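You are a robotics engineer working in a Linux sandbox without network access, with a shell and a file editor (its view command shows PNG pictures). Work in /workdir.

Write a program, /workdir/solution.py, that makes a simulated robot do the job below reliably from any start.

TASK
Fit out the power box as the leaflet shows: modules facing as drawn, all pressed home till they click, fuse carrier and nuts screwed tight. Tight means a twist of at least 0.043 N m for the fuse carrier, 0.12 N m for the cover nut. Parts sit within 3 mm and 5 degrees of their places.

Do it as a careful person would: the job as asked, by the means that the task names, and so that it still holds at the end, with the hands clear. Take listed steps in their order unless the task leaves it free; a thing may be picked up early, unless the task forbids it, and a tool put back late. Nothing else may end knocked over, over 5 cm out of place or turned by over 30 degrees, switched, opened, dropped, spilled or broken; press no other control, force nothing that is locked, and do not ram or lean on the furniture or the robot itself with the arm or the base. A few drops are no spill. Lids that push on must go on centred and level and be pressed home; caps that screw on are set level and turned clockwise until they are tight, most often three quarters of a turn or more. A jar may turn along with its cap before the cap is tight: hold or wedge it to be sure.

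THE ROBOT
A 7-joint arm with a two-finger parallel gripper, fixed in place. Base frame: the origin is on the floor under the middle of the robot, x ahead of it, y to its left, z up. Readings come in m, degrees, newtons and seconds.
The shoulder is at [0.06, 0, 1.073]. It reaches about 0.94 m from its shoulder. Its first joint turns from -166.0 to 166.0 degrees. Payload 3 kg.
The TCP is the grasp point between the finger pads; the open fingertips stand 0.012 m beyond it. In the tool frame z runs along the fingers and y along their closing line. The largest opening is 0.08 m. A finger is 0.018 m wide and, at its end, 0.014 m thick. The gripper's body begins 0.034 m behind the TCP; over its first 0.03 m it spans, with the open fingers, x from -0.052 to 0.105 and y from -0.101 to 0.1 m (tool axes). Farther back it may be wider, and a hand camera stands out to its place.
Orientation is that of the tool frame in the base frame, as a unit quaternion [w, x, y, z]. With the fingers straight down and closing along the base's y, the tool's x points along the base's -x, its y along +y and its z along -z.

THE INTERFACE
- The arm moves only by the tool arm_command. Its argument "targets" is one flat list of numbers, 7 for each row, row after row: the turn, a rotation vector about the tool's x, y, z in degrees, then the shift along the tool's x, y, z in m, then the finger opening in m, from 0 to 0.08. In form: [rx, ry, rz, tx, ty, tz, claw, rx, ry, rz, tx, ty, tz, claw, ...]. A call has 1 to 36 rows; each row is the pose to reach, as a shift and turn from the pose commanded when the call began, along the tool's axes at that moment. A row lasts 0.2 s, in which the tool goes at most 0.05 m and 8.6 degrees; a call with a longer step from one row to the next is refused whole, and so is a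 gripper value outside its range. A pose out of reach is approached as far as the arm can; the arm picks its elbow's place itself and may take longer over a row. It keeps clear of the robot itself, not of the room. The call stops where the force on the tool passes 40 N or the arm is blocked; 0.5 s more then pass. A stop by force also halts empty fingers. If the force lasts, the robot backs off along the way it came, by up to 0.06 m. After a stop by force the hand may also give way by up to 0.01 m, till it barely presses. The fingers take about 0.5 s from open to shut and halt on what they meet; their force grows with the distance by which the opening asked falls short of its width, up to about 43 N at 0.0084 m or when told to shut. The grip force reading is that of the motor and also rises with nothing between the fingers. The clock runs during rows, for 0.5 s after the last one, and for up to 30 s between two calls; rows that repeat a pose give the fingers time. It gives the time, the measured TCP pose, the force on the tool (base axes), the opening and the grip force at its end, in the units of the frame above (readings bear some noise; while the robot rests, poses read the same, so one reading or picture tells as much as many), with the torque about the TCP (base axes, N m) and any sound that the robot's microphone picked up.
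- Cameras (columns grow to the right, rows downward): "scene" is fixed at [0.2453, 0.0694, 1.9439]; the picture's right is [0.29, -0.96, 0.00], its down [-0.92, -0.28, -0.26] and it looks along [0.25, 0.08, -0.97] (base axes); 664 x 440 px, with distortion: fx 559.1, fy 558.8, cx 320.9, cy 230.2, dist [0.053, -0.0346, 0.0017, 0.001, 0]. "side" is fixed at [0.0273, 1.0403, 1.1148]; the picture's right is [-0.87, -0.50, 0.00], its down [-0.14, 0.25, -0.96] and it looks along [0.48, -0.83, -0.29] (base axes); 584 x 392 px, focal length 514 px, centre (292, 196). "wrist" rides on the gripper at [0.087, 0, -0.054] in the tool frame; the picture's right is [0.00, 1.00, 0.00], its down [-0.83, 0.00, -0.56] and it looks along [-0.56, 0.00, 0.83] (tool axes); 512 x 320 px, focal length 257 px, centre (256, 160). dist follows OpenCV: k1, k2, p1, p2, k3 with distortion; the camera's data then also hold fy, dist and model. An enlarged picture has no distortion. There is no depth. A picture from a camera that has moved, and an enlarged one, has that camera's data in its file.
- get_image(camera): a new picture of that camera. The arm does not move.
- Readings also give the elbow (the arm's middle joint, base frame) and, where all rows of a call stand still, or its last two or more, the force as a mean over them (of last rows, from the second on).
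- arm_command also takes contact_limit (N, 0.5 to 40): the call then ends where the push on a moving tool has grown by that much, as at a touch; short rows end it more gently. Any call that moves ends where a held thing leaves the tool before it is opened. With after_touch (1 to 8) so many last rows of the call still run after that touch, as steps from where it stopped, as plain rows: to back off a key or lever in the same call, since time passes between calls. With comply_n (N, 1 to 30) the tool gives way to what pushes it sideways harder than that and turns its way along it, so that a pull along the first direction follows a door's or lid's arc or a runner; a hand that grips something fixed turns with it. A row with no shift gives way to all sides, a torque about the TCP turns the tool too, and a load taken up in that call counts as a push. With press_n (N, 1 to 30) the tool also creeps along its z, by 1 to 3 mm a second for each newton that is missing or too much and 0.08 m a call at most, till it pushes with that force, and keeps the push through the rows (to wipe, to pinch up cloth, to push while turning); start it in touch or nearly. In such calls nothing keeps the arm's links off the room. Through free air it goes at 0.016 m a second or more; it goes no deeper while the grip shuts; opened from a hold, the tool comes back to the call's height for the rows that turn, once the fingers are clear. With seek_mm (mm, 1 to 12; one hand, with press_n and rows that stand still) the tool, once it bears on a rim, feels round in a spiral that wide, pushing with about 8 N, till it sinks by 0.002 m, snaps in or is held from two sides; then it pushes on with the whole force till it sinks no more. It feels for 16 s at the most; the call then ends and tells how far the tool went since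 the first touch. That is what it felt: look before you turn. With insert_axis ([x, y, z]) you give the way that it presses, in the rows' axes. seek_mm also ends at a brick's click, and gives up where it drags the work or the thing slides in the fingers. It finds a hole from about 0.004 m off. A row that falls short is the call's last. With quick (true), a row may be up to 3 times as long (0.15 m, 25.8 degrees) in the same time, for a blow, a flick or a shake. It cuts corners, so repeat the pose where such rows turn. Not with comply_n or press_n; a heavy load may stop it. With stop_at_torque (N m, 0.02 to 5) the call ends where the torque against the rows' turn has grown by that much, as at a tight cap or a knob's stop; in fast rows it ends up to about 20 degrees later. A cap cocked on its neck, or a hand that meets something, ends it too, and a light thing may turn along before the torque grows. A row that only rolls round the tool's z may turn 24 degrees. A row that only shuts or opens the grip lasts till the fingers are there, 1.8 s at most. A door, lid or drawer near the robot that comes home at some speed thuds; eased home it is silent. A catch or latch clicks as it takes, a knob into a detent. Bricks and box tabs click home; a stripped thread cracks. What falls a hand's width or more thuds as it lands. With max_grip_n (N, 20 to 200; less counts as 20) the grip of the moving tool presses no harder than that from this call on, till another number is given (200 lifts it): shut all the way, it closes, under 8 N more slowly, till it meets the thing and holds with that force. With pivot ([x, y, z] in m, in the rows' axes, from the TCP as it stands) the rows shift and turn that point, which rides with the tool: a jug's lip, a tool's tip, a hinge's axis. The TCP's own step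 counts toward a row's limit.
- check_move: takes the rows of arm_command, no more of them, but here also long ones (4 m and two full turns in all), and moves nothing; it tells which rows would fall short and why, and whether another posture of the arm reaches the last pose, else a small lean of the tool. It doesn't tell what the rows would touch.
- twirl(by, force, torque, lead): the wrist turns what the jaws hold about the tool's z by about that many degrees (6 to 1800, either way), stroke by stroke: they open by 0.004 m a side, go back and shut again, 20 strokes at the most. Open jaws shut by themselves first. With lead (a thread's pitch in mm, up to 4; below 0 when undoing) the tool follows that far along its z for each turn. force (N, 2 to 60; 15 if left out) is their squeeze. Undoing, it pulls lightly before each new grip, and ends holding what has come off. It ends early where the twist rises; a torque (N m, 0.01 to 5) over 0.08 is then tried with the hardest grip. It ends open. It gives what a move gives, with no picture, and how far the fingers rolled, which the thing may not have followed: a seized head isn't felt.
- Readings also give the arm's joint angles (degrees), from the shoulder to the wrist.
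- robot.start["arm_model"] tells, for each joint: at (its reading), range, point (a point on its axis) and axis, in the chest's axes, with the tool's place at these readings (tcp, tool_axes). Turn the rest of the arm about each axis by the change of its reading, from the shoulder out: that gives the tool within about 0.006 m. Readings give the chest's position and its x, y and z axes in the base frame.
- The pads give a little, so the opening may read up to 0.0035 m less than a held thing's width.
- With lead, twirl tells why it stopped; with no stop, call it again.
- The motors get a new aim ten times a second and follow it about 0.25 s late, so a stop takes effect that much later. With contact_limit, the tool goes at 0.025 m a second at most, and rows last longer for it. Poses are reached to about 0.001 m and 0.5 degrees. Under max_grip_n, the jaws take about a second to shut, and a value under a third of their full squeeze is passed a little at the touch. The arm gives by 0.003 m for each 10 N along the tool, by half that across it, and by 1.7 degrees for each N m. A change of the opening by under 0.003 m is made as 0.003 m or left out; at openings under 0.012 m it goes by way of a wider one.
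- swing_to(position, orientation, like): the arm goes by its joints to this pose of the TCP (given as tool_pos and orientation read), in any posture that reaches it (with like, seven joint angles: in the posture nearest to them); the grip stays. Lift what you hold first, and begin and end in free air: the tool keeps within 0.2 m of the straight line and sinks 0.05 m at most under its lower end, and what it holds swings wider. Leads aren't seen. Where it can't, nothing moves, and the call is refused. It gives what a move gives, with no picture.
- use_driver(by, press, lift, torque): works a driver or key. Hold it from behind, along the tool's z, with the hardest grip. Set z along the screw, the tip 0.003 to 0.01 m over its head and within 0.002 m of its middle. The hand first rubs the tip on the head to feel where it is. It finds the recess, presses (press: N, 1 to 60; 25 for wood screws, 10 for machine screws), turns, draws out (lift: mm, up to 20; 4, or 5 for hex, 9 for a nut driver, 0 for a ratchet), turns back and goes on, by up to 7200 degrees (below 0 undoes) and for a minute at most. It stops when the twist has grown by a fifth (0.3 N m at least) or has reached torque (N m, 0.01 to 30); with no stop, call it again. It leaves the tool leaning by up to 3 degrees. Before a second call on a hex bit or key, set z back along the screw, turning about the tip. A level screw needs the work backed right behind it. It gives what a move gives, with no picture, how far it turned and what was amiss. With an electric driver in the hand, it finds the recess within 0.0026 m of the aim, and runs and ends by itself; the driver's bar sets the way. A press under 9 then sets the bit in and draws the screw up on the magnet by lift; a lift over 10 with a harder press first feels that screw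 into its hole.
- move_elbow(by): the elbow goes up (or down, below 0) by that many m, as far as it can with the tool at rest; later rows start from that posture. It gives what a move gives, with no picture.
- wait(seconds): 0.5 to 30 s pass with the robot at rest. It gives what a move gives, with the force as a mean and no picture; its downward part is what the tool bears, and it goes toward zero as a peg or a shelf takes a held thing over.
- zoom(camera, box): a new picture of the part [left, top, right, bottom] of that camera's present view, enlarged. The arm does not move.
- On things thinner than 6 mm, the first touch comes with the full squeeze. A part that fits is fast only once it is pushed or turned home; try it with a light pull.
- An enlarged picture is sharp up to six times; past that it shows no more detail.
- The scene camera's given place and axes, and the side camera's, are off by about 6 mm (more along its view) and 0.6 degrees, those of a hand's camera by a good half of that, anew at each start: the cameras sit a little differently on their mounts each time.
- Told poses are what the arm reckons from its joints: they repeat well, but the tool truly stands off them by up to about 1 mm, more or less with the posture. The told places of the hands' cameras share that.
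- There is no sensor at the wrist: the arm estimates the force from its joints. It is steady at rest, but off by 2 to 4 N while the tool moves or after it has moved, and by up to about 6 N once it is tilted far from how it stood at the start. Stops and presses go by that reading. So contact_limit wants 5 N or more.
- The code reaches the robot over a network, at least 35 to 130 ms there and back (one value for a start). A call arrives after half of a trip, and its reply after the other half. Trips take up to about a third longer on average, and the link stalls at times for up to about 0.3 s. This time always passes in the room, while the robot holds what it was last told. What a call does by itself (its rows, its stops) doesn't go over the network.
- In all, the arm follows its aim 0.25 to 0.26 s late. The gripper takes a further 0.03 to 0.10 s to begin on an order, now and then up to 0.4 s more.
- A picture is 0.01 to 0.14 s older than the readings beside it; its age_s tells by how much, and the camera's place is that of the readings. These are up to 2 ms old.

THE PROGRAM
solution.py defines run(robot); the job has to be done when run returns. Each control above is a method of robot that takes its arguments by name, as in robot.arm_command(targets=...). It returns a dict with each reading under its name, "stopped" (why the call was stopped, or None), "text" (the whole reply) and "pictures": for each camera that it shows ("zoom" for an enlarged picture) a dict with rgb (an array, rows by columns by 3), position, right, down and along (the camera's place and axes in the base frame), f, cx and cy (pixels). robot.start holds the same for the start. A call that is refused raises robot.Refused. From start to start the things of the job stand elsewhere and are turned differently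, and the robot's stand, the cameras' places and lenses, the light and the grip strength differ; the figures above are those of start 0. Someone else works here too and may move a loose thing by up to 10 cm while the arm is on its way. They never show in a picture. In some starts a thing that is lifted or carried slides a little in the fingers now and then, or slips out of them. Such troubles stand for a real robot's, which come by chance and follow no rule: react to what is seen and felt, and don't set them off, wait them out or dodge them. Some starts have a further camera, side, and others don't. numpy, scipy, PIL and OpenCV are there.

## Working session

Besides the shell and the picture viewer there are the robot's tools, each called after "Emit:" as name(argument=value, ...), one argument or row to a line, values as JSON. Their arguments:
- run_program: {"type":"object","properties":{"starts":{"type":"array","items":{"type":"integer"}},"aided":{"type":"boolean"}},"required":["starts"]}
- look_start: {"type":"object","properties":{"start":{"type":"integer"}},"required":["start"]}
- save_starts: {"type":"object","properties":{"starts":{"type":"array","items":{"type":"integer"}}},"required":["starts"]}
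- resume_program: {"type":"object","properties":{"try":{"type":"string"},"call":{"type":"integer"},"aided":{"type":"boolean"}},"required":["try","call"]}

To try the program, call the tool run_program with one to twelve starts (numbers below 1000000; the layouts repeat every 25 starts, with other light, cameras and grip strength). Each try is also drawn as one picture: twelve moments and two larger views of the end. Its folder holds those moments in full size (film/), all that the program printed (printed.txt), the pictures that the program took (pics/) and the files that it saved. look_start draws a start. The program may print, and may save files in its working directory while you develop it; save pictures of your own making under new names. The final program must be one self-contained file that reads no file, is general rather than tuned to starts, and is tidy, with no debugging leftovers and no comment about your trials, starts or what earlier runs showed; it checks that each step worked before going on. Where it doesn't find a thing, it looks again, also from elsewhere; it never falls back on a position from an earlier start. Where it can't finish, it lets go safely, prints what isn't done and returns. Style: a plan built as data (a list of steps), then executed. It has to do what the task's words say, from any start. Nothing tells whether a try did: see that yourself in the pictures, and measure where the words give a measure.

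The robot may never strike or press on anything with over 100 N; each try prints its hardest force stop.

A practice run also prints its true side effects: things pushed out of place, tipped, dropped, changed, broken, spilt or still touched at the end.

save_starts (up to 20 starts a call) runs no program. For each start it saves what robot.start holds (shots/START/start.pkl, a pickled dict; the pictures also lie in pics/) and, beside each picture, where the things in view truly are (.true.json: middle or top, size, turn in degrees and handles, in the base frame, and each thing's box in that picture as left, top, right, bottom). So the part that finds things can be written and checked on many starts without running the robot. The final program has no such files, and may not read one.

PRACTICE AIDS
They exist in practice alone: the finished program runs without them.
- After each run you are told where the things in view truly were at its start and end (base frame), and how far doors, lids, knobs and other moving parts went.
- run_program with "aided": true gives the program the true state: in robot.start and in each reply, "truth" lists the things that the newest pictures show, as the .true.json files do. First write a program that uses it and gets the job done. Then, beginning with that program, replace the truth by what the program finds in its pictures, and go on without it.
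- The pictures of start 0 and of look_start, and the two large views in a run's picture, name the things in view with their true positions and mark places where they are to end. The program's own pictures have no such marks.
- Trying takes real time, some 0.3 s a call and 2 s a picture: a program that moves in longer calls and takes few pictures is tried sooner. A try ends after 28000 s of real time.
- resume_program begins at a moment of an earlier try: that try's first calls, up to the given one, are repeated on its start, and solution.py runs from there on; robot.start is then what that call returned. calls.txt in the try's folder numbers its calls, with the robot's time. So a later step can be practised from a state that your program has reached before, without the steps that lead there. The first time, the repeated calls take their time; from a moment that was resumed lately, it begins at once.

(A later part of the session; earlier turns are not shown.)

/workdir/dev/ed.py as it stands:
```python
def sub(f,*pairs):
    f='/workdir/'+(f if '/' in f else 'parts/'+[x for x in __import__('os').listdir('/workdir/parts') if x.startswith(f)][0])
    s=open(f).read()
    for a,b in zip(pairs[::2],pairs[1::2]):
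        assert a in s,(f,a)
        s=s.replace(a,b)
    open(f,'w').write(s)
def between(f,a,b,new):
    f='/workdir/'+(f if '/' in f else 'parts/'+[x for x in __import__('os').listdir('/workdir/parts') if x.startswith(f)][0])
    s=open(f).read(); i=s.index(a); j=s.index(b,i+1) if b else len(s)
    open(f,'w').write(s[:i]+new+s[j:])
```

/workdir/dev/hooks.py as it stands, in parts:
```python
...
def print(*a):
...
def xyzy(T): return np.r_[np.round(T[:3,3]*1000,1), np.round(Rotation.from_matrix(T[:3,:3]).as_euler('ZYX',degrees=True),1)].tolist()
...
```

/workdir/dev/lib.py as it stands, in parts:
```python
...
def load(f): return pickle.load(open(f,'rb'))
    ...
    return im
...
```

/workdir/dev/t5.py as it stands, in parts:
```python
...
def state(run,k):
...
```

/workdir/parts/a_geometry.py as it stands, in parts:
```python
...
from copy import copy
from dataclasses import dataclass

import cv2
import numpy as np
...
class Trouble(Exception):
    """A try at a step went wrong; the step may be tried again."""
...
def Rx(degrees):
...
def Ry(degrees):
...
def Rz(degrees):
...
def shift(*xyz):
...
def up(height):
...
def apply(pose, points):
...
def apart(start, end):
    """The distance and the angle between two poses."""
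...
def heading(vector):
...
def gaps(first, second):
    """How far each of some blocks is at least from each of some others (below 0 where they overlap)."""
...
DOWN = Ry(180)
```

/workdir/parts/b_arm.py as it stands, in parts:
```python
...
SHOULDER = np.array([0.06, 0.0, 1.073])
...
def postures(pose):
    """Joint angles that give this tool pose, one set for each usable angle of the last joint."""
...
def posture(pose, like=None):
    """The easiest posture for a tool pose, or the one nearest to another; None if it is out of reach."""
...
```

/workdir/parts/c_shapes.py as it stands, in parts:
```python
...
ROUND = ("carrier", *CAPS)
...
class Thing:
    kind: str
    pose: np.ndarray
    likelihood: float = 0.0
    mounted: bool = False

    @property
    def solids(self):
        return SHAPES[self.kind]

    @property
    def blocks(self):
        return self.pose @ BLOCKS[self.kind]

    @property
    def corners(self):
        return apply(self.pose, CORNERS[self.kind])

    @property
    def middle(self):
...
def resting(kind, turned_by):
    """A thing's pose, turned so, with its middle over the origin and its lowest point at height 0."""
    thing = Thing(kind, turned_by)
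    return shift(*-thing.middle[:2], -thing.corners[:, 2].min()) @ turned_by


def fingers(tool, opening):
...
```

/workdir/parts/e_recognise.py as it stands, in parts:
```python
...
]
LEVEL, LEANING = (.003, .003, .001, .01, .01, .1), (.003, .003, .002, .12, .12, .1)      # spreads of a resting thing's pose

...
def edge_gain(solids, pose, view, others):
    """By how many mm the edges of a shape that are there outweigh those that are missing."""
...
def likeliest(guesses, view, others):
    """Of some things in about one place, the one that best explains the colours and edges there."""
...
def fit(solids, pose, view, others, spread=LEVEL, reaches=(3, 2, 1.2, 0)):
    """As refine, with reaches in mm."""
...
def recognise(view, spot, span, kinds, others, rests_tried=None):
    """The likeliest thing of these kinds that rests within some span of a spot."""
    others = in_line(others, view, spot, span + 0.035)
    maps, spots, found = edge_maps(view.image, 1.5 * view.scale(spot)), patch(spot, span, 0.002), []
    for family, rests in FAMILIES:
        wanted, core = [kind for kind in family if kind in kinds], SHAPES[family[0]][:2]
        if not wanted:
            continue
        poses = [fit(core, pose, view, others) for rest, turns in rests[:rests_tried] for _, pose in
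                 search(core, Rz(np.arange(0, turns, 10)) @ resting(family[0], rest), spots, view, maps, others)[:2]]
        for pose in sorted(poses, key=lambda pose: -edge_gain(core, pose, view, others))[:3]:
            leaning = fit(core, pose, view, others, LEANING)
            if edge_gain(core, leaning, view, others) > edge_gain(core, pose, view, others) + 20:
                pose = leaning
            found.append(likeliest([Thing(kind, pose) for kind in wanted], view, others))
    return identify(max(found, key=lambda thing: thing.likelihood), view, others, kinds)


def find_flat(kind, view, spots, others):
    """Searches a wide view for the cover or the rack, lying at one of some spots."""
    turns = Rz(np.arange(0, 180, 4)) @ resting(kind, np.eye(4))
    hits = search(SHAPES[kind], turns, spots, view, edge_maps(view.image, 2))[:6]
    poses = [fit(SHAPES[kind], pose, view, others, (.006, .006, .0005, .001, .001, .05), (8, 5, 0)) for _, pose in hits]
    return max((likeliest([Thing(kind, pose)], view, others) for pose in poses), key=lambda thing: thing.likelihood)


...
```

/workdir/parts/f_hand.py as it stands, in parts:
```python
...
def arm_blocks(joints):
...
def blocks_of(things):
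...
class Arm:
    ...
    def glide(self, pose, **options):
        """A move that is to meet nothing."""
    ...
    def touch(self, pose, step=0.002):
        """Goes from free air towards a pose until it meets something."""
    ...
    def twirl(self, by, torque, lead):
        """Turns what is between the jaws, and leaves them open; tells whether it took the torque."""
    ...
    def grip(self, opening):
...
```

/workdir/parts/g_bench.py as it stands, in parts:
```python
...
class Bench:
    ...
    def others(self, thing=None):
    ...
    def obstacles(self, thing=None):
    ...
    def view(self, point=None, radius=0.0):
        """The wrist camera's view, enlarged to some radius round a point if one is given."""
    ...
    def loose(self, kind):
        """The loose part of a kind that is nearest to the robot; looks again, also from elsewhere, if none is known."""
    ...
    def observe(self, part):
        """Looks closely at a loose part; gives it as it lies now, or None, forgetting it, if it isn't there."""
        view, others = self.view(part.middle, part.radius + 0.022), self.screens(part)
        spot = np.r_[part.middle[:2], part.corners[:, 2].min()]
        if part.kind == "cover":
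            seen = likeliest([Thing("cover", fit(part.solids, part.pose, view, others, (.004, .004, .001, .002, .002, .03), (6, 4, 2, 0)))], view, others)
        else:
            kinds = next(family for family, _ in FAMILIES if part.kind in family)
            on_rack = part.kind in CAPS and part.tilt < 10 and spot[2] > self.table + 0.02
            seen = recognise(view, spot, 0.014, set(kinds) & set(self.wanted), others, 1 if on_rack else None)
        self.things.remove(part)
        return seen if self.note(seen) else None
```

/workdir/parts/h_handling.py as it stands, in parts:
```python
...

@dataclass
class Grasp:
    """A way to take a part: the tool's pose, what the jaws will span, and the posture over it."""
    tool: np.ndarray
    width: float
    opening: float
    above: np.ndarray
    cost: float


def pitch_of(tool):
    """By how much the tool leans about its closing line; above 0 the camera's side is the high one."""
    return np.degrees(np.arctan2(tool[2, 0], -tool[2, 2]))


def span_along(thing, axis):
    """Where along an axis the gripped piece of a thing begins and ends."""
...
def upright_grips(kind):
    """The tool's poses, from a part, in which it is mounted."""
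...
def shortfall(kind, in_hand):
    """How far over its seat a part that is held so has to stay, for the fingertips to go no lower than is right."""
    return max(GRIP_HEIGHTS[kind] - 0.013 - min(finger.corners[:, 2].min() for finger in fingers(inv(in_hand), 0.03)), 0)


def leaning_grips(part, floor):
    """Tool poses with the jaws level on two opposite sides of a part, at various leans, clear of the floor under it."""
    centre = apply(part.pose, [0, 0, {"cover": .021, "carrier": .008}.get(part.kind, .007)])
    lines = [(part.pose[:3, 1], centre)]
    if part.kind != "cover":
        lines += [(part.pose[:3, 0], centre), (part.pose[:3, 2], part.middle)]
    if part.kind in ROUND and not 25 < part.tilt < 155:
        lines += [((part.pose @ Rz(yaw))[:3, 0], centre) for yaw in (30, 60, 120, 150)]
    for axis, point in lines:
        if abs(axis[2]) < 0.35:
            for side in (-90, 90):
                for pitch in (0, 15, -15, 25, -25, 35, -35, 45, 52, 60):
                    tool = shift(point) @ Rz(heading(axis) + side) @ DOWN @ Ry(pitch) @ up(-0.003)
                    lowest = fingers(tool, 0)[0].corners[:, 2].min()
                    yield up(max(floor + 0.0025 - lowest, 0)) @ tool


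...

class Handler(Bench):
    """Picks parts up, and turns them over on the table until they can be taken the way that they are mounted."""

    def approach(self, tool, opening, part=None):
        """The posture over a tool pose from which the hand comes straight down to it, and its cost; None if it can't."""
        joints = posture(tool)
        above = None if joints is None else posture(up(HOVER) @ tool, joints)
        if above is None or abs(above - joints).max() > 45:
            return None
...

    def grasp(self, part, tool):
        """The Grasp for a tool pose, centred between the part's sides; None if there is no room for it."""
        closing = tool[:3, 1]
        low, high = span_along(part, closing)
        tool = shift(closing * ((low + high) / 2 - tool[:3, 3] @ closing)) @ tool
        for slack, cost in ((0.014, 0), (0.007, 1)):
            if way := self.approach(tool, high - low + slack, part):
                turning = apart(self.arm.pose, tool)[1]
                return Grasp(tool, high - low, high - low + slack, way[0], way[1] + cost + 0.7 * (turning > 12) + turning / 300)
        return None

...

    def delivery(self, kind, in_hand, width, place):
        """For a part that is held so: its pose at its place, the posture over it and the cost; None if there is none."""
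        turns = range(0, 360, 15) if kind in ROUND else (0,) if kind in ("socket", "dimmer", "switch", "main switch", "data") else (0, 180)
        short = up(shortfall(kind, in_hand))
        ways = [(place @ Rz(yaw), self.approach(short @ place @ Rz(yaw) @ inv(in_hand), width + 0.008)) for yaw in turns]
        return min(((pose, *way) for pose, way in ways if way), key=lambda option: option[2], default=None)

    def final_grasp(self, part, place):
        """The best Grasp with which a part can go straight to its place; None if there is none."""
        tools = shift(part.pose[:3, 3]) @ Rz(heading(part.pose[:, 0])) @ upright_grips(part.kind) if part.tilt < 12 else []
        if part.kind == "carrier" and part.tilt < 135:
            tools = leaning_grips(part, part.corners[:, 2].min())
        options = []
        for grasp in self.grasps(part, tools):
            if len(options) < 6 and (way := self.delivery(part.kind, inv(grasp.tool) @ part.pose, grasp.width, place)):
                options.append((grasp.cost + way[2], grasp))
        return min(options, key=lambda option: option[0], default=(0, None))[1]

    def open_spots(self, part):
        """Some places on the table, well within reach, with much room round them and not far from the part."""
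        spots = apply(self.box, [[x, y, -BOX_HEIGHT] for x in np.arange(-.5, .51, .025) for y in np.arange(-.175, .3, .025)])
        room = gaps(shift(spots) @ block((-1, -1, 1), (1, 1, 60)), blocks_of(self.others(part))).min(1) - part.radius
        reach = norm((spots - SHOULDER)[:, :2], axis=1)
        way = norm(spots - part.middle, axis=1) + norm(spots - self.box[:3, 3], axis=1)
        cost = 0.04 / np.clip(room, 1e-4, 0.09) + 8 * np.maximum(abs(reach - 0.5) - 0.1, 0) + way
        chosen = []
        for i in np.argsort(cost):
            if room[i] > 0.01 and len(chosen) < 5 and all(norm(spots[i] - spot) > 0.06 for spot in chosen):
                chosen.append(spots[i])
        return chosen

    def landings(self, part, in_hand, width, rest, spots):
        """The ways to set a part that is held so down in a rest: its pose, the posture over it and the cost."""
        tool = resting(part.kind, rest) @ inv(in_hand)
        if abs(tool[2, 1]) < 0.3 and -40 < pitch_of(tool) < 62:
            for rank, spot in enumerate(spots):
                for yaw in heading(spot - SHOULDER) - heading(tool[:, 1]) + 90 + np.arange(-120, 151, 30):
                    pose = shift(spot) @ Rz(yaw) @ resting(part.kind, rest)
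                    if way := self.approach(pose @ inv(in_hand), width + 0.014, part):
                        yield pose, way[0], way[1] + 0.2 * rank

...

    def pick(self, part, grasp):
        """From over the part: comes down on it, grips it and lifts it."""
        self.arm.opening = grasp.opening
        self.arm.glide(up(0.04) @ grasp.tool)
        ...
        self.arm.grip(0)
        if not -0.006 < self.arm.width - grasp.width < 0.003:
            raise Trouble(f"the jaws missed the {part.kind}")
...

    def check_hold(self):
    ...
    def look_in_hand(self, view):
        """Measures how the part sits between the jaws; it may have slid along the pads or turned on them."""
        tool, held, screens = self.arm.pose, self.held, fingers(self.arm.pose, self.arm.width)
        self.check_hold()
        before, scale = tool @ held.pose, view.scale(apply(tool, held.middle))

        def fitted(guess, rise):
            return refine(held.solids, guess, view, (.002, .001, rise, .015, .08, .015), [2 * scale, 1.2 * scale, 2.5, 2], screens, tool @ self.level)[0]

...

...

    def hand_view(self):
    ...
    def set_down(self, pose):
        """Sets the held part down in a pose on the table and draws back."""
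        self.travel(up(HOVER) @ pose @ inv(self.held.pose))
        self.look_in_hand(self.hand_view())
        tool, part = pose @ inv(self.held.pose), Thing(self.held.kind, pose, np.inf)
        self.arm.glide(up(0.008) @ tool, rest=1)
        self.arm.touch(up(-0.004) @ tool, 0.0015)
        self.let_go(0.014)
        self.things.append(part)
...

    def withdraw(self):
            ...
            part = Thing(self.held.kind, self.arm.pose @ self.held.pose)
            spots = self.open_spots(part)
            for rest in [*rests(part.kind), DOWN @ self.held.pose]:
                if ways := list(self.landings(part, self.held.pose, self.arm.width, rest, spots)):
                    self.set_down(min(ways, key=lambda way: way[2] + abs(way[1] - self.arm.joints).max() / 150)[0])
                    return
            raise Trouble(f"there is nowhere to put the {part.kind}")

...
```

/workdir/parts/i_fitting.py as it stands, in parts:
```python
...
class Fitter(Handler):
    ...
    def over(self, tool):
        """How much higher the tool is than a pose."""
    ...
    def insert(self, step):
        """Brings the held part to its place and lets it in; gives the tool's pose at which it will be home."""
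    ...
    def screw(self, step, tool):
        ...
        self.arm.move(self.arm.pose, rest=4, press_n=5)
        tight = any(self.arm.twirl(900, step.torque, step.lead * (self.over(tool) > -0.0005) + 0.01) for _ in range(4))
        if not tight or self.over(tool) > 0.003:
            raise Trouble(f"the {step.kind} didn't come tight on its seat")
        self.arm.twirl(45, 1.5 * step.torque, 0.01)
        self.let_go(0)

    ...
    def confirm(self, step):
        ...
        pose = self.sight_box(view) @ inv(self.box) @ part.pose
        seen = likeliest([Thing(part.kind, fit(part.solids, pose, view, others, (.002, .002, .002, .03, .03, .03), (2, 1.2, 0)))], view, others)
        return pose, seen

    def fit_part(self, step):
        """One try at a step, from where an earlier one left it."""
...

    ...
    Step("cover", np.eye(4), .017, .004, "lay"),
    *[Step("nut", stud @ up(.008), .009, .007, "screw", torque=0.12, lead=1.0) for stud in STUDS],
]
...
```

```bash
cd /workdir && f() { awk -v a=$2 -v b=$3 '{n=substr($1,2)+0} n>=a && n<=b' runs/$1/log.txt | cut -c1-190 | grep -v "odd swing\|box seen"; echo; }; f 023_start9 140 156; f 023_start9 232 256 ; f 023_start0 98 104; f 023_start5 62 69; python - <<'E'
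import json,glob,pickle,numpy as np
for s in range(25):
    t=json.load(open(glob.glob(f'/workdir/shots/{s}/pics/*scene.true.json')[0])); t=t if isinstance(t,list) else t.get('things',t)
    st=pickle.load(open(f'/workdir/shots/{s}/start.pkl','rb'))
    r=sorted([(round(float(np.hypot(x['middle'][0]-.06,x['middle'][1])),3),x['name'][:6]) for x in t if 'middle' in x],reverse=True)
    if r[0][0]>.8: print(s,[x for x in r if x[0]>.8],np.round(st['arm_model']['joints'][0]['point'],3) if 'joints' in st['arm_model'] else '', st['chest position'][2])
E
```

```text
[140 214s]    touch short by 0.3 [ 0.3 -1.3 -0.4]
[142 217s]   picked switch width 35.2 of 37.4 pitch 15 cost 0.6
[144 217s]    in hand [6.8, 0.5, -1.2, -74.8, -2.3, 98.7] moved [-0.8  0.2  0.2] [ 0.3  0.1 -0. ] gain 98
[146 222s]    touch short by 2.9 [-0.8 -0.6 -2. ]
[148 224s]   set down [-47.9, -175.7, -34.1, 162.3, -80.9, 0.1] pitch 16
[149 224s]    saw switch 3176 [-48.1, -174.6, -34.5, 162.2, -80.9, 0.5] 
[151 229s]    touch short by 0.4 [-0.2 -0.4  0.3]
[153 232s] switch, try 1: the hand was stopped: stopped in row 5: the held thing left the tool; the commanded pose is now the measured one
[153 232s]   WITHDRAW switch 0.0 [-50.3, -175.4, 60.1, 72.7, -14.9, 179.8]

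[233 355s]   set down [-72.9, -175.5, -34.1, 165.5, -80.9, 0.2] pitch 15
[234 355s]    saw switch 3155 [-73.6, -174.4, -34.6, 165.5, -80.8, -0.3] 
[236 361s]    touch short by 0.6 [-0.9 -0.5  0.2]
[238 363s]   picked switch width 34.2 of 37.4 pitch 15 cost 0.5
[240 364s]    in hand [6.4, -1.0, -1.5, 75.3, -3.5, -97.5] moved [ 0.3 -0.4 -0.4] [-1.5 -0.1  1.2] gain 90
[242 368s]    touch short by 3.8 [ 1.4 -0.4  2.4]
[244 370s]   set down [-72.9, -175.5, -34.1, 165.5, -80.9, 0.2] pitch 15
[245 370s]    saw switch 3171 [-74.1, -175.7, -34.7, 165.2, -80.8, -0.0] 
[247 376s]    touch short by -0.3 [ 0.3 -0.1  0.5]
[249 378s]   picked switch width 33.6 of 37.4 pitch 15 cost 0.5
[251 379s]    in hand [3.2, -6.8, -3.0, 48.7, -6.7, -95.8] moved [ 6.6 -1.4 -1.6] [ -0.8 -26.8   1. ] gain 65
[252 381s] switch, try 2: the hand was stopped: stopped in row 6: the force on the tool passed its limit at 40 N (the readings are from after the stop); the commanded pose is now the measure
[252 381s]   WITHDRAW switch 0.0336 [-75.4, -169.3, -18.7, -103.0, -39.9, -179.9]
[254 385s]    in hand [4.1, -6.6, -3.0, 42.4, -7.3, -94.8] moved [-0.7 -0.1  0.5] [-0.2 -6.3 -0. ] gain 60
[256 387s]    in hand [4.2, -6.9, -3.3, 42.8, -7.1, -94.8] moved [ 0.2 -0.3  0.3] [-0.1  0.3 -0.2] gain 53

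[99 157s]   CONFIRM switch 2392 gain 80 [ 0.1  0.3 -0. ] [ 0.4 -0.1  0. ]
[99 157s] STEP 2 socket real 319
[101 160s]    saw socket 5230 [-304.7, -192.3, -24.0, 103.0, 0.1, 0.2] 
[103 164s]    touch short by 10.1 [ 0.  -0.4  1. ]
[103 164s] socket, try 1: the hand met something on its way down to the socket
[103 164s]   WITHDRAW None 0.0591 [-305.8, -192.4, -0.4, 102.9, -0.2, 179.9]

[63 96s]   CONFIRM socket 6349 gain 187 [ 0.2  0.  -0.2] [-0.   0.1 -0. ]
[63 96s] STEP 1 switch real 237
[65 98s]    saw switch 2734 [-262.6, -14.5, -33.8, 26.3, -81.0, 0.4] 
[67 103s]    touch short by 0.3 [-1.2  0.   1.5]
[68 104s] switch, try 1: the jaws missed the switch
[68 104s]   WITHDRAW None 0.0 [-270.1, -18.5, -27.1, -153.1, 24.9, -179.9]
Traceback (most recent call last):
  File "<stdin>", line 6, in <module>
IndexError: list index out of range
```

```bash
cd /workdir && grep -A22 "try 1: the hand met" runs/023_start0/log.txt | grep "saw socket"; grep -A22 "try 1: the jaws missed" runs/023_start5/log.txt | grep "saw switch"; ls shots/0 shots/0/pics 2>/dev/null | head; python - <<'E'
import json,glob,pickle,numpy as np
for s in range(25):
    t=json.load(open(glob.glob(f'/workdir/shots/{s}/**/*scene*true.json',recursive=True)[0])); t=t if isinstance(t,list) else t.get('things',t)
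    st=pickle.load(open(f'/workdir/shots/{s}/start.pkl','rb'))
    r=sorted([(round(float(np.hypot(x['middle'][0]-.06,x['middle'][1])),3),x['name'][:6]) for x in t if 'middle' in x],reverse=True)
    if r[0][0]>.8: print(s,[x for x in r if x[0]>.8], st['chest position'][2])
E
grep -h CONFIRM runs/023_*/log.txt | cut -d' ' -f5- | sort | awk '{k=$2; if (c[k]++<4) print}'; python dev/mont.py 2 700 runs/023_start3/o0109_saw.jpg runs/023_start9/o0251_hand.jpg
```

```text
[121 185s]    saw socket 5831 [-246.3, -153.4, -24.4, 100.4, -0.1, 0.2] 
[79 114s]    saw switch 3286 [-8.6, 125.1, -34.3, -49.7, -80.9, -0.4] 
[90 127s]    saw switch 3607 [-313.3, -11.9, -33.8, 33.1, -80.9, 0.4] 
shots/0:
pics
start.pkl

shots/0/pics:
000_scene.json
000_scene.png
000_scene.true.json
000_side.json
000_side.png
CONFIRM blank 1939 gain 48 [ 0.2 -0.5 -0.3] [-0.   0.   0.1]
CONFIRM blank 2107 gain 72 [ 0.2 -0.4 -0.1] [-0.  -0.  -0.2]
CONFIRM blank 2200 gain 69 [-0.   0.4 -0. ] [ 0.2 -0.1  0.4]
CONFIRM carrier 131 gain 13 [-0.2 -0.1  0.2] [0.  0.2 0. ]
CONFIRM carrier 228 gain 13 [-0.3  0.  -0. ] [-0.1 -0.   0. ]
CONFIRM charger 5601 gain 134 [-0.2 -0.1  0.2] [-0.   0.2  0.2]
CONFIRM charger 5788 gain 123 [ 0.2 -0.2 -0.5] [-0.  -0.   0.1]
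CONFIRM charger 5839 gain 135 [-0.1  0.2 -0.2] [ 0.  -0.1  0.1]
CONFIRM charger 5881 gain 107 [-0.1 -0.1  0.2] [-0.   0.3 -0. ]
CONFIRM cover 32244 gain 500 [ 0.  -0.1  0.2] [-0.1  0.2  0. ]
CONFIRM cover 35323 gain 706 [-0.2 -0.  -0.1] [ 0.1  0.1 -0. ]
CONFIRM data 6262 gain 73 [-0.   0.1 -0.3] [-0.1  0.4  0. ]
CONFIRM data 6270 gain 103 [-0.3  0.1 -0.3] [0.1 0.1 0.1]
CONFIRM data 6380 gain 76 [0.4 0.1 0. ] [-0.1 -0.4  0.1]
CONFIRM data 6613 gain 78 [ 0.1  0.1 -0.1] [ 0.  -0.6  0.1]
CONFIRM dimmer 3091 gain 174 [-0.2 -0.1  0.4] [-0.1  0.1 -0. ]
CONFIRM dimmer 4945 gain 179 [-0.2 -0.  -0.3] [ 0.  -0.2 -0. ]
CONFIRM dimmer 5256 gain 178 [-0.4 -0.  -0.5] [-0.  -0.1 -0. ]
CONFIRM dimmer 5379 gain 195 [-0.1  0.  -0.2] [ 0.1 -0.2 -0.1]
CONFIRM fuse 1013 gain 73 [ 0.4  0.1 -0.2] [ 0.1 -0.1  0.1]
CONFIRM fuse 818 gain 80 [0.  0.1 0.7] [ 0.  -0.2  0.1]
CONFIRM fuse 901 gain 61 [-0.4 -0.1 -0.4] [ 0.1  0.  -0.1]
CONFIRM knob 561 gain 16 [-0.2 -0.4  1.4] [ 0.4 -0.  -0. ]
CONFIRM knob 687 gain 26 [-0.5 -0.3  1.2] [0. 0. 0.]
CONFIRM lamp 5958 gain 94 [ 0.4 -0.3 -0.5] [ 0.  -0.5 -0.1]
CONFIRM lamp 6014 gain 105 [0.1 0.1 0.2] [ 0.  -0.2  0. ]
CONFIRM lamp 6330 gain 98 [-0.3  0.4 -0.6] [-0.1 -0.   0.1]
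CONFIRM lens 875 gain 23 [0.5 0.1 0.4] [ 0.   0.2 -0. ]
CONFIRM lens 934 gain 25 [0.1 0.1 0.1] [-0.1  0.2  0. ]
CONFIRM main switch 7014 gain 90 [-0.5  0.4 -0.7] [ 0.2 -0.1  0.1]
CONFIRM main switch 7392 gain 107 [ 0.   0.3 -0.1] [ 0.2 -0.   0.2]
CONFIRM main switch 7401 gain 76 [ 0.5  0.4 -0.6] [ 0.3  0.1 -0.3]
CONFIRM nut 1497 gain 19 [-0.  -0.  -0.6] [ 0.1 -0.4  0. ]
CONFIRM nut 1512 gain 21 [ 0.   0.4 -0.4] [-0.  -0.   0.1]
CONFIRM socket 3601 gain 154 [-0.  -0.1  0.5] [0.  0.4 0.1]
CONFIRM socket 4212 gain 108 [-0.1 -0.   0.4] [0.  0.3 0. ]
CONFIRM socket 4912 gain 151 [ 0.2 -0.   0.5] [-0.1  0.4 -0.1]
CONFIRM socket 5002 gain 188 [ 0.3 -0.  -0.3] [-0.1  0.  -0.1]
CONFIRM switch 1324 gain 63 [-0.   0.5  0.5] [ 0.  -0.2 -0.1]
CONFIRM switch 1810 gain 67 [-0.   0.4  0.5] [ 0.1 -0.  -0.1]
CONFIRM switch 2180 gain 65 [0.3 0.5 0.6] [ 0.2  0.3 -0.1]
CONFIRM switch 2360 gain 62 [0.1 0.5 0.2] [ 0.3 -0.2 -0.3]Traceback (most recent call last):
  File "<stdin>", line 6, in <module>
IndexError: list index out of range
```

View /workdir/v/a.png

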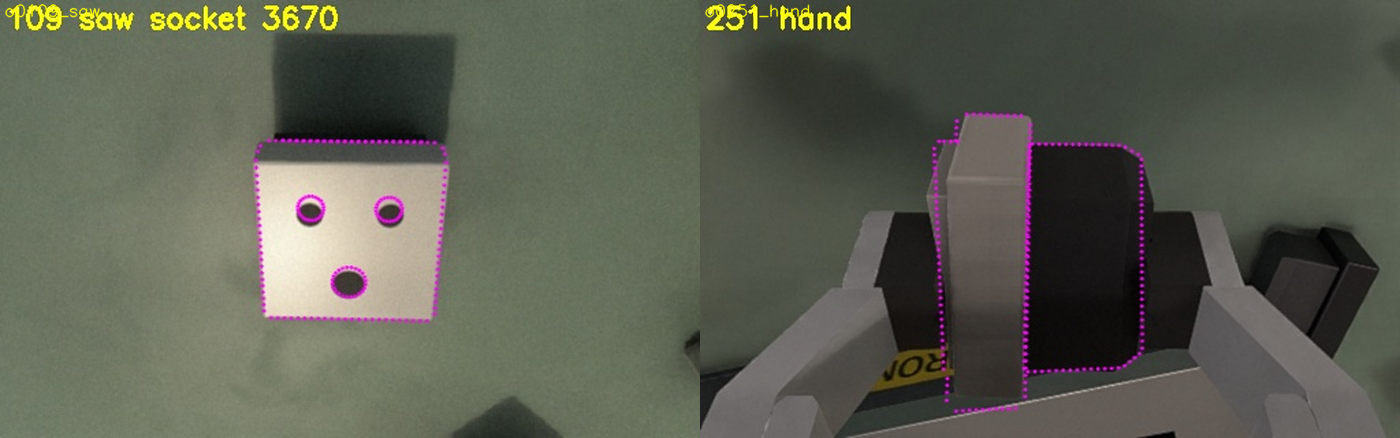

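```bash
cd /workdir && ls shots | wc -l; python - <<'E'
import json,glob,pickle,numpy as np
seen=set()
for s in range(40):
    fs=glob.glob(f'/workdir/shots/{s}/pics/*.true.json')
    if not fs or s%25 in seen: continue
    seen.add(s%25); r=set()
    for f in fs:
        t=json.load(open(f)); t=t if isinstance(t,list) else t.get('things',t)
        r|={(round(float(np.hypot(x['middle'][0]-.06,x['middle'][1])),3),x['name'][:6]) for x in t if 'middle' in x}
    r=sorted(r,reverse=True)
    st=pickle.load(open(f'/workdir/shots/{s}/start.pkl','rb'))
    print(s,[x for x in r if x[0]>.8], round(st['chest position'][2],3),end=' | ')
print(len(seen))
E
```

```text
40
0 [] 1.073 | 1 [] 1.073 | 2 [] 1.073 | 3 [] 1.073 | 4 [] 1.073 | 5 [] 1.073 | 6 [] 1.073 | 7 [] 1.073 | 8 [] 1.073 | 9 [] 1.073 | 10 [] 1.073 | 11 [] 1.073 | 12 [] 1.073 | 13 [] 1.073 | 14 [] 1.073 | 15 [] 1.073 | 16 [] 1.073 | 17 [] 1.073 | 18 [] 1.073 | 19 [] 1.073 | 20 [] 1.073 | 21 [] 1.073 | 22 [] 1.073 | 23 [] 1.073 | 24 [] 1.073 | 25
```

```bash
cd /workdir && head -c 400 shots/0/pics/000_scene.true.json; echo; python - <<'E'
import json,glob,pickle,numpy as np,re
for s in range(25):
    r=set()
    for f in glob.glob(f'/workdir/shots/{s}/pics/*.true.json')+glob.glob(f'/workdir/shots/{s+25}/pics/*.true.json'):
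        t=json.load(open(f)); t=t if isinstance(t,list) else next(v for v in t.values() if isinstance(v,list))
        for x in t:
            m=next(v for k,v in x.items() if k.startswith('middle') or k.startswith('centre') or k.startswith('center') or k.startswith('pos'))
            r.add((round(float(np.hypot(m[0]-.06,m[1])),3),x['name'][:6]))
    print(s,[x for x in sorted(r,reverse=True) if x[0]>.8],end=' | ')
E
```

```text
{"time_s": 0.0, "things": [{"name": "cover plate", "centre": [0.726, -0.257, 0.753], "size": [0.244, 0.164, 0.026], "yaw": -70.0, "tilt": 0, "foot_top_z": [0.74, 0.766], "box": [464, 174, 586, 251]}, {"name": "socket module", "centre": [0.352, 0.405, 0.756], "size": [0.045, 0.045, 0.032], "yaw": 13.0, "tilt": 0, "foot_top_z": [0.74, 0.772], "box": [170, 270, 195, 294]}, {"name": "switch module", "
0 [(0.856, 'charge')] | 1 [] | 2 [] | 3 [(0.874, 'fuse m')] | 4 [] | 5 [(0.877, 'dimmer')] | 6 [(0.816, 'socket')] | 7 [] | 8 [] | 9 [(0.867, 'dimmer')] | 10 [(0.859, 'socket')] | 11 [] | 12 [] | 13 [(0.866, 'dimmer')] | 14 [(0.89, 'fuse m'), (0.813, 'dimmer'), (0.812, 'dimmer'), (0.801, 'data m')] | 15 [(0.857, 'socket')] | 16 [(0.886, 'charge')] | 17 [(0.859, 'lamp m'), (0.829, 'main s')] | 18 [(0.824, 'data m'), (0.804, 'lamp m')] | 19 [] | 20 [(0.856, 'switch')] | 21 [(0.835, 'switch'), (0.831, 'socket'), (0.823, 'main s')] | 22 [] | 23 [(0.889, 'dimmer'), (0.831, 'charge')] | 24 [(0.87, 'dimmer'), (0.861, 'main s'), (0.816, 'switch'), (0.803, 'blank ')] | 
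```

```bash
cd /workdir && export OMP_NUM_THREADS=1 && cat > dev/_x.py <<'E'
exec(open('/workdir/dev/lib.py').read())
def rmax(z,phi,p,roll=0):
    lo,hi=.5,1.
    for _ in range(10):
        r=(lo+hi)/2; T=shift(.06+r,0,z)@Rz(phi+(180 if p>0 else 0))@DOWN@Ry(p)
        lo,hi=(r,hi) if len(postures(T)) else (lo,r)
    return lo
T=Rz(180)@DOWN@Ry(45); print(T[:3,2],T[:3,0],pitch_of(T))
for z in (.757,.77):
    print('z',z)
    for phi in (0,10,20,30,45): print(phi,[round(rmax(z,phi,p),3) for p in (1,15,25,35,45,52,60,-25,-35)])
for r in (.85,.87,.88,.885):
    T=shift(.06+r,0,.757)@Rz(180)@DOWN@Ry(45); q=posture(T); print(r,q, q is not None and posture(up(.09)@T,q))
E
python dev/_x.py
```

```text
[ 0.707 -0.    -0.707] [ 0.707 -0.     0.707] 44.999999999999986
z 0.757
0 [0.802, 0.844, 0.867, 0.882, 0.889, 0.888, 0.5, 0.867, 0.882]
10 [0.802, 0.843, 0.866, 0.881, 0.889, 0.889, 0.882, 0.866, 0.881]
20 [0.802, 0.841, 0.863, 0.878, 0.881, 0.887, 0.887, 0.863, 0.878]
30 [0.801, 0.836, 0.853, 0.864, 0.881, 0.886, 0.887, 0.858, 0.873]
45 [0.781, 0.826, 0.846, 0.859, 0.868, 0.871, 0.873, 0.847, 0.859]
z 0.77
0 [0.804, 0.847, 0.87, 0.886, 0.894, 0.894, 0.5, 0.87, 0.886]
10 [0.804, 0.846, 0.869, 0.885, 0.893, 0.894, 0.888, 0.869, 0.885]
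20 [0.804, 0.844, 0.866, 0.881, 0.887, 0.891, 0.893, 0.866, 0.882]
30 [0.803, 0.839, 0.856, 0.866, 0.885, 0.89, 0.891, 0.861, 0.876]
45 [0.783, 0.828, 0.849, 0.862, 0.871, 0.875, 0.876, 0.85, 0.863]
0.85 [  -5.094   75.59     2.876   61.442  -31.083   -2.17  -154.   ] [  -6.982   62.125    5.466   72.681  -32.538    0.558 -154.   ]
0.87 [  -5.266   81.114    6.131   51.337  -24.358    3.017 -163.   ] [  -6.441   66.273    6.777   65.25   -25.557    4.118 -161.5  ]
0.88 [  -4.856   85.162    7.559   43.801  -20.926    6.618 -167.5  ] [  -6.116   68.76     7.378   60.655  -22.905    6.289 -164.5  ]
0.885 [  -3.507   87.871    6.498   38.646  -15.067    8.843 -172.   ] [  -4.53    69.887    5.756   58.477  -16.738    7.047 -169.   ]
```

```bash
cd /workdir && python - <<'E'
import sys; sys.path.insert(0,'dev')
from ed import *
sub('e','LEVEL, LEANING = (.003, .003, .001, .01, .01, .1)','LEVEL, LEANING = (.003, .003, .0001, .01, .01, .1)',
'''            leaning = fit(core, pose, view, others, LEANING)
            if edge_gain(core, leaning, view, others) > edge_gain(core, pose, view, others) + 20:
                pose = leaning
''','''            leaning = Thing(family[0], fit(core, pose, view, others, LEANING))
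            if leaning.tilt > 20 and edge_gain(core, leaning.pose, view, others) > edge_gain(core, pose, view, others) + 20:
                ray = leaning.middle - view.eye
                pose = shift(ray * (spot[2] - leaning.floor) / ray[2]) @ leaning.pose
''','(.006, .006, .0005, .001, .001, .05)','(.006, .006, .0001, .001, .001, .05)')
sub('c','''    @property
    def radius(self):''','''    @property
    def floor(self):
        return self.corners[:, 2].min()

    @property
    def radius(self):''','-thing.corners[:, 2].min()','-thing.floor')
sub('g','part.corners[:, 2].min()]','part.floor]','(.004, .004, .001, .002, .002, .03)','(.004, .004, .0001, .002, .002, .03)')
between('h','@dataclass\nclass Grasp','def pitch_of','''@dataclass
class Grasp:
    """A way to take a part: the tool's pose, what the jaws will span at least and at most, and the posture over it."""
    tool: np.ndarray
    least: float
    width: float
    opening: float
    above: np.ndarray
    cost: float


''')
between('h','def leaning_grips','class Handler','''def over_floor(tool, floor):
    """A tool pose, raised as far as its fingertips need to clear a floor."""
    return up(max(floor + 0.0025 - fingers(tool, 0)[0].floor, 0)) @ tool


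def grip_lines(part):
    """The nearly level lines along which the jaws can shut on a part: each one's heading, a point on it, and a cost."""
    centre = apply(part.pose, [0, 0, {"cover": .021, "carrier": .008}.get(part.kind, .007)])
    lines = [(part.pose[:3, 1], centre, 0)]
    if part.kind != "cover":
        lines += [(part.pose[:3, 0], centre, 0), (part.pose[:3, 2], part.middle, 1)]
    if part.kind in ROUND and not 25 < part.tilt < 155:
        lines += [((part.pose @ Rz(yaw))[:3, 0], centre, 0) for yaw in (30, 60, 120, 150)]
    return [(heading(axis), point, cost) for axis, point, cost in lines if abs(axis[2]) < 0.35]


def leaning_grips(part):
    """Tool poses with the jaws flat on two opposite sides of a part, at various leans, each with a cost."""
    return [(over_floor(shift(point) @ Rz(line + side) @ DOWN @ Ry(pitch) @ up(-0.003), part.floor), cost)
            for line, point, cost in grip_lines(part) for side in (-90, 90) for pitch in (0, 15, -15, 25, -25, 35, -35, 45, 52, 60)]


def makeshift_grips(part):
    """As leaning_grips, for a part that is hard to get at: askew, high up on it or off its middle."""
    lines = grip_lines(part)
    centre, top = lines[0][1] if part.kind == "cover" else part.middle, part.corners[:, 2].max()
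    for yaw in np.arange(0, 360, 9) + (lines[0][0] if lines else 0):
        askew = min([abs((yaw - line) % 180 - 90) for line, _, _ in lines], default=0)
        asides = (0,) if askew > 14 else (0, -.03, .03) if part.kind == "cover" else (0, -.009, .009)
        for aside, pitch, high in product(asides, (0, 15, -15, 30, -30, 42, 52, 60), (0, 1)):
            if askew < 10 or part.kind != "cover":
                tool = shift(centre) @ Rz(yaw) @ shift(aside, 0, 0) @ DOWN @ Ry(pitch) @ up(-0.005)
                floor = max(part.floor, top - 0.015) if high else part.floor
                yield over_floor(tool, floor), (askew / 25) ** 2 + 0.7 * bool(aside) + 0.7 * high


def rests(kind):
    """How a part can be turned to rest on the table, the ways that are nearest to upright first."""
    upright, lying = [np.eye(4)], [*Ry([90, -90])] if kind in ROUND else [*Ry([81, -81]), *Rx([75, -75])]
    return {"cover": upright, "carrier": lying}.get(kind, upright + lying)


def can_rest(in_hand, rest):
    """Whether the hand is clear of the table when what it holds so is turned as a rest says."""
    tool = rest @ inv(in_hand)
    return abs(tool[2, 1]) < 0.3 and -40 < pitch_of(tool) < 62


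''')
between('h','    def grasp(self, part, tool):','    def delivery(','''    def grasp(self, part, tool, cost, firm):
        """The Grasp for a tool pose, centred between the part's sides; None if there is no room for it."""
        closing = tool[:3, 1]
        low, high = span_along(part, closing)
        tool, width = shift(closing * ((low + high) / 2 - tool[:3, 3] @ closing)) @ tool, high - low
        for slack, tight in ((0.014, 0), (0.007, 1)):
            if width + slack <= 0.08 and (way := self.approach(tool, width + slack, part)):
                turning = apart(self.arm.pose, tool)[1]
                cost += way[1] + tight + 0.7 * (turning > 12) + turning / 300
                return Grasp(tool, width - 0.006 if firm else 0.008, width, width + slack, way[0], cost)
        return None

    def grasps(self, part, grips, firm=True):
        return sorted(filter(None, (self.grasp(part, *grip, firm) for grip in grips)), key=lambda grasp: grasp.cost)

''')
between('h','    def final_grasp(','    def open_spots(','''    def final_grasp(self, part, place):
        """The best Grasp with which a part can go straight to its place; None if there is none."""
        tools = shift(part.pose[:3, 3]) @ Rz(heading(part.pose[:, 0])) @ upright_grips(part.kind) if part.tilt < 12 else []
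        grips = leaning_grips(part) if part.kind == "carrier" and part.tilt < 135 else [(tool, 0) for tool in tools]
        options = []
        for grasp in self.grasps(part, grips):
            if len(options) < 6 and (way := self.delivery(part.kind, inv(grasp.tool) @ part.pose, grasp.width, place)):
                options.append((grasp.cost + way[2], grasp))
        return min(options, key=lambda option: option[0], default=(0, None))[1]

''')
between('h','    def landings(','    def pick(','''    def outlook(self, part):
        """The cost of standing a part up from where it lies."""
        if part.tilt < 12:
            return 0
        grips = [grip for grip in leaning_grips(part) if can_rest(inv(grip[0]) @ part.pose, np.eye(4))]
        return min([grasp.cost for grasp in self.grasps(part, grips)], default=10)

    def landings(self, part, in_hand, width, rest, like):
        """The ways to set a part that is held so down in a rest, from a posture like this: each one's cost and pose."""
        rest = resting(part.kind, rest)
        for rank, spot in enumerate(self.open_spots(part)):
            for yaw in heading(spot - SHOULDER) - heading((rest @ inv(in_hand))[:, 1]) + 90 + np.arange(-120, 211, 30):
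                pose = shift(spot) @ Rz(yaw) @ rest
                if way := self.approach(pose @ inv(in_hand), width + 0.014, part):
                    yield way[1] + 0.2 * rank + abs(way[0] - like).max() / 150 + self.outlook(Thing(part.kind, pose)), pose

    def regrasp(self, part):
        """A Grasp, and a pose on the open table to set the part down in: as nearly upright as one move can make it."""
        grasps, ways = self.grasps(part, leaning_grips(part)), [*rests(part.kind), part.pose]
        if not grasps:
            grasps, ways = self.grasps(part, makeshift_grips(part), firm=False), [part.pose]
        for rest in ways:
            options = []
            for grasp in grasps:
                if len(options) < 50 and can_rest(inv(grasp.tool) @ part.pose, rest):
                    options += [(grasp.cost + cost, grasp, pose) for cost, pose in
                                self.landings(part, inv(grasp.tool) @ part.pose, grasp.width, rest, grasp.above)]
            if options:
                return min(options, key=lambda option: option[0])[1:]
        raise Trouble(f"there is no way to take the {part.kind}")

''')
sub('h','short = up(shortfall(kind, in_hand))','short = up(shortfall(kind, in_hand) + 0.001)',
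'if not -0.006 < self.arm.width - grasp.width < 0.003:','if not grasp.least < self.arm.width < grasp.width + 0.003:',
'finger.corners[:, 2].min()','finger.floor',
'''        self.look_in_hand(self.hand_view())
        tool, part = pose @ inv(self.held.pose), Thing(self.held.kind, pose, np.inf)
        self.arm.glide(up(0.008) @ tool, rest=1)
        self.arm.touch(up(-0.004) @ tool, 0.0015)
''','''        self.check_hold()
        tool, part = pose @ inv(self.held.pose), Thing(self.held.kind, pose, np.inf)
        self.arm.glide(up(0.022) @ tool, rest=1)
        self.arm.touch(up(-0.005) @ tool)
''','''            spots = self.open_spots(part)
            for rest in [*rests(part.kind), DOWN @ self.held.pose]:
                if ways := list(self.landings(part, self.held.pose, self.arm.width, rest, spots)):
                    self.set_down(min(ways, key=lambda way: way[2] + abs(way[1] - self.arm.joints).max() / 150)[0])
''','''            for rest in [*rests(part.kind), DOWN @ self.held.pose]:
                if can_rest(self.held.pose, rest) and (ways := list(self.landings(part, self.held.pose, self.arm.width, rest, self.arm.joints))):
                    self.set_down(min(ways, key=lambda way: way[0])[1])
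''','len(chosen) < 5','len(chosen) < 4')
sub('a','from dataclasses import dataclass\n','from dataclasses import dataclass\nfrom itertools import product\n')
sub('i','''        tight = any(self.arm.twirl(900, step.torque, step.lead * (self.over(tool) > -0.0005) + 0.01) for _ in range(4))
        if not tight or self.over(tool) > 0.003:
            raise Trouble(f"the {step.kind} didn't come tight on its seat")
        self.arm.twirl(45, 1.5 * step.torque, 0.01)
''','''        for by, lead in ((360, step.lead), *[(1080, step.lead / 4)] * 3):
            if self.arm.twirl(by, step.torque, lead):
                break
            self.arm.glide(up(-self.over(tool)) @ self.arm.pose, step=0.004)
        else:
            raise Trouble(f"the {step.kind} didn't come tight")
        self.arm.twirl(45, 1.5 * step.torque, step.lead / 4)
''','torque=0.12, lead=1.0','torque=0.12, lead=0.8')
between('i','        seen = likeliest([Thing(part.kind, fit(','    def fit_part(','''        guesses = [Thing(part.kind, fit(part.solids, up(height) @ pose, view, others, (.002, .002, .002, .03, .03, .03), (2, 1.2, 0)))
                   for height in (0, 0.004, 0.008)]
        seen = likeliest(guesses, view, others)
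        if seen.likelihood < guesses[0].likelihood + 120:
            seen = guesses[0]
        distance, angle = apart(pose, seen.pose)
        if seen.likelihood < -150 or distance > 0.003 or angle > 5:
            raise Trouble(f"the {step.kind} doesn't sit in its place")
        return pose, seen

''')
E
cat > dev/t6.py <<'E'
exec(open('/workdir/dev/t5.py').read().split("if __name__")[0])
for run,k,kind in (('023_start0',10,'charger'),('023_start3',5,'fuse'),('023_start5',3,'switch'),('023_start9',5,'fuse'),('023_start5',3,'dimmer'),('023_start16',1,'switch'),('023_start10',1,'switch'),('023_start16',1,'far')):
    f=state(run,k); p=f.loose(kind) if kind!='far' else max([t for t in f.things if not t.mounted],key=lambda t:norm(t.middle-SHOULDER))
    print(run,p.kind,xyzy(inv(f.box)@p.pose),'reach %.3f'%norm((p.middle-SHOULDER)[:2]))
    for i in range(3):
        t=time.time()
        try: g,pose=f.regrasp(p)
        except Trouble as e: print('  ',e); break
        print('   pitch',pitch(g.tool),'w %.0f least %.0f cost %.1f'%(g.width*1e3,g.least*1e3,g.cost),'askew',[round(abs((heading(g.tool[:,1])-l+90)%180-90)) for l,_,_ in grip_lines(p)],'->',xyzy(inv(f.box)@pose),'%.1fs'%(time.time()-t))
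        p.pose=pose
        if p.tilt<12: break
E
export OMP_NUM_THREADS=1; python dev/t6.py
```

```text
023_start0 charger [-302.7, 266.2, -33.6, -48.7, 81.0, -1.1] reach 0.854
   there is no way to take the charger
023_start3 fuse [-343.6, 250.9, -35.6, 38.5, 88.6, -24.4] reach 0.875
   pitch 42 w 46 least 8 cost 4.4 askew [9, 81] -> [-448.9, -178.8, -33.8, -91.7, 88.6, -17.2] 3.5s
   pitch -35 w 45 least 39 cost 1.6 askew [0, 90] -> [-450.0, -175.0, -25.0, 54.1, 0.0, -0.1] 0.4s
023_start5 switch [-8.6, 125.1, -34.3, -49.7, -80.9, -0.4] reach 0.726
   pitch 15 w 48 least 8 cost 2.7 askew [18, 72] -> [226.1, -48.1, -34.1, -118.4, -81.0, -0.5] 8.2s
   pitch -25 w 45 least 39 cost 1.9 askew [0, 90] -> [75.0, -175.0, -25.0, -152.3, -0.1, -0.0] 0.4s
023_start9 fuse [-150.1, -69.8, -34.4, 144.0, 89.0, -7.2] reach 0.563
   pitch 0 w 42 least 8 cost 2.7 askew [72, 18] -> [-325.1, -179.0, -33.9, -93.3, 88.9, -2.2] 9.2s
   pitch -35 w 45 least 39 cost 2.0 askew [0, 90] -> [-325.0, -175.0, -25.0, 10.8, -0.1, -0.1] 0.4s
023_start5 dimmer [-465.5, 103.7, -24.5, 81.9, 0.0, 0.1] reach 0.877
   pitch 60 w 45 least 39 cost 4.1 askew [90, 0] -> [-150.0, -175.0, -25.0, -93.9, -0.0, -0.1] 0.3s
023_start16 switch [52.2, -126.3, -34.5, -90.8, -81.1, -0.0] reach 0.406
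   pitch 0 w 45 least 39 cost 0.9 askew [0, 90] -> [-51.3, -176.8, -34.1, 52.7, -81.0, 0.4] 3.8s
   pitch -25 w 45 least 39 cost 2.1 askew [0, 90] -> [-50.0, -175.0, -25.0, -157.0, 0.0, -0.1] 0.8s
023_start10 switch [-180.2, -133.6, -34.2, -70.8, -81.3, -0.6] reach 0.427
   pitch 15 w 37 least 31 cost 2.7 askew [90, 0] -> [-402.2, -174.8, -34.1, -6.5, -80.9, 0.1] 3.5s
   pitch 45 w 45 least 39 cost 2.3 askew [0, 90] -> [-400.0, -175.0, -25.0, 53.7, 0.0, 0.1] 0.8s
023_start16 charger [-280.7, 268.6, -33.7, 73.3, 80.9, 0.6] reach 0.884
   there is no way to take the charger
```

```bash
cd /workdir && cat > dev/_x.py <<'E'
exec(open('/workdir/dev/t5.py').read().split("if __name__")[0])
for run,k in (('023_start0',10),('023_start16',1)):
    f=state(run,k); p=max([t for t in f.things if not t.mounted],key=lambda t:norm(t.middle-SHOULDER))
    print(run,p.kind,xyzy(inv(f.box)@p.pose),'leaflet',xyzy(inv(f.box)@f.things[1].pose),'shoulder',apply(inv(f.box),SHOULDER), 'in leaflet frame',apply(inv(f.things[2].pose),p.middle))
    obs=f.obstacles(p); names=['table','wall','r','l']+[t.kind for t in f.others(p) for _ in t.blocks]; out=[]
    for tool,c in makeshift_grips(p):
        lo,hi=span_along(p,tool[:3,1]); tool=shift(tool[:3,1]*((lo+hi)/2-tool[:3,3]@tool[:3,1]))@tool
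        q=posture(tool)
        if q is None: continue
        qa=posture(up(.09)@tool,q)
        g=gaps(arm_blocks(q),obs); i,j=np.unravel_index(g.argmin(),g.shape)
        ga=gaps(arm_blocks(qa),obs).min() if qa is not None else -1
        t=gaps(blocks_of(fingers(tool,hi-lo+.007)),obs[1:]); j2=t.min(0).argmin()+1
        out.append((min(g.min(),t.min()),'   pitch %d head %.0f cost %.1f w %.0f hand %.0f %d %s above %.0f tips %.0f %s'%(pitch(tool),heading((inv(f.box)@tool)[:,2]),c,(hi-lo)*1e3,g.min()*1e3,i,names[j],ga*1e3,t.min()*1e3,names[j2])))
    for o in sorted(out,reverse=True)[:7]: print(o[1])
E
export OMP_NUM_THREADS=1; python dev/_x.py; cd runs/023_start0; ls p00[0-3]*.pkl | head -30 | tr '\n' ' '; grep -m3 "saw charger" log.txt;  grep -m3 "saw charger" ../023_start16/log.txt
```

```text
023_start0 charger [-302.7, 266.2, -33.6, -48.7, 81.0, -1.1] leaflet [-40.0, 195.0, -45.0, -0.0, 0.2, 60.0] shoulder [ 0.102 -0.482  0.288] in leaflet frame [-0.265  0.074  0.01 ]
   pitch 52 head 69 cost 1.9 w 48 hand -2 4 leaflet above 41 tips 10 leaflet
   pitch 60 head 69 cost 1.9 w 48 hand -2 5 table above 45 tips 11 leaflet
   pitch 52 head 69 cost 1.2 w 48 hand -6 4 leaflet above 37 tips 8 easel
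   pitch 60 head 78 cost 2.8 w 50 hand -7 4 leaflet above 38 tips 5 leaflet
   pitch 42 head 70 cost 1.9 w 48 hand -7 4 leaflet above 26 tips 9 leaflet
   pitch 60 head 69 cost 1.2 w 48 hand -10 5 table above 41 tips 7 easel
   pitch 52 head 79 cost 2.8 w 50 hand -10 4 leaflet above 34 tips 4 leaflet
023_start16 charger [-280.7, 268.6, -33.7, 73.3, 80.9, 0.6] leaflet [40.0, 145.0, -45.0, 6.0, 0.0, 60.1] shoulder [ 0.102 -0.532  0.288] in leaflet frame [-0.308  0.153  0.01 ]
   pitch 60 head 82 cost 1.5 w 46 hand -7 1 data above 1 tips 49 easel
   pitch 42 head 82 cost 1.5 w 46 hand -8 1 data above -1 tips 51 easel
   pitch 42 head 100 cost 1.9 w 50 hand -11 4 leaflet above -17 tips 38 easel
   pitch 52 head 82 cost 1.5 w 46 hand -12 1 table above -0 tips 50 easel
   pitch 42 head 91 cost 1.2 w 48 hand -13 1 data above -9 tips 42 easel
   pitch 60 head 82 cost 0.8 w 46 hand -13 1 lamp above 2 tips 48 easel
   pitch 42 head 82 cost 0.8 w 46 hand -14 1 data above -0 tips 49 easel
p0002.pkl p0004.pkl p0006.pkl p0008.pkl p0010.pkl p0012.pkl p0013.pkl p0016.pkl p0017.pkl p0018.pkl p0019.pkl p0020.pkl p0021.pkl p0022.pkl p0024.pkl p0025.pkl p0026.pkl p0027.pkl p0028.pkl p0029.pkl p0030.pkl p0031.pkl p0032.pkl p0033.pkl p0034.pkl p0035.pkl p0037.pkl p0038.pkl p0039.pkl [26 32s]    saw charger 5635 [-335.1, 66.1, -33.6, 155.9, 80.8, -0.1] 
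[39 62s]    saw charger 6339 [-302.5, 266.2, -33.6, -48.7, 81.0, -1.0] 
[118 185s]    saw charger 5704 [-334.5, 66.3, -33.6, 156.1, 80.8, 0.2] 
[26 35s]    saw charger 7469 [-302.4, -202.2, -34.7, 26.4, 81.1, 0.0] 
[37 35s]    saw charger 2830 [-280.7, 268.6, -33.7, 73.3, 80.9, 0.6] 
[205 313s]    saw charger 7451 [-302.2, -201.9, -34.7, 26.5, 81.1, 0.1] 
```

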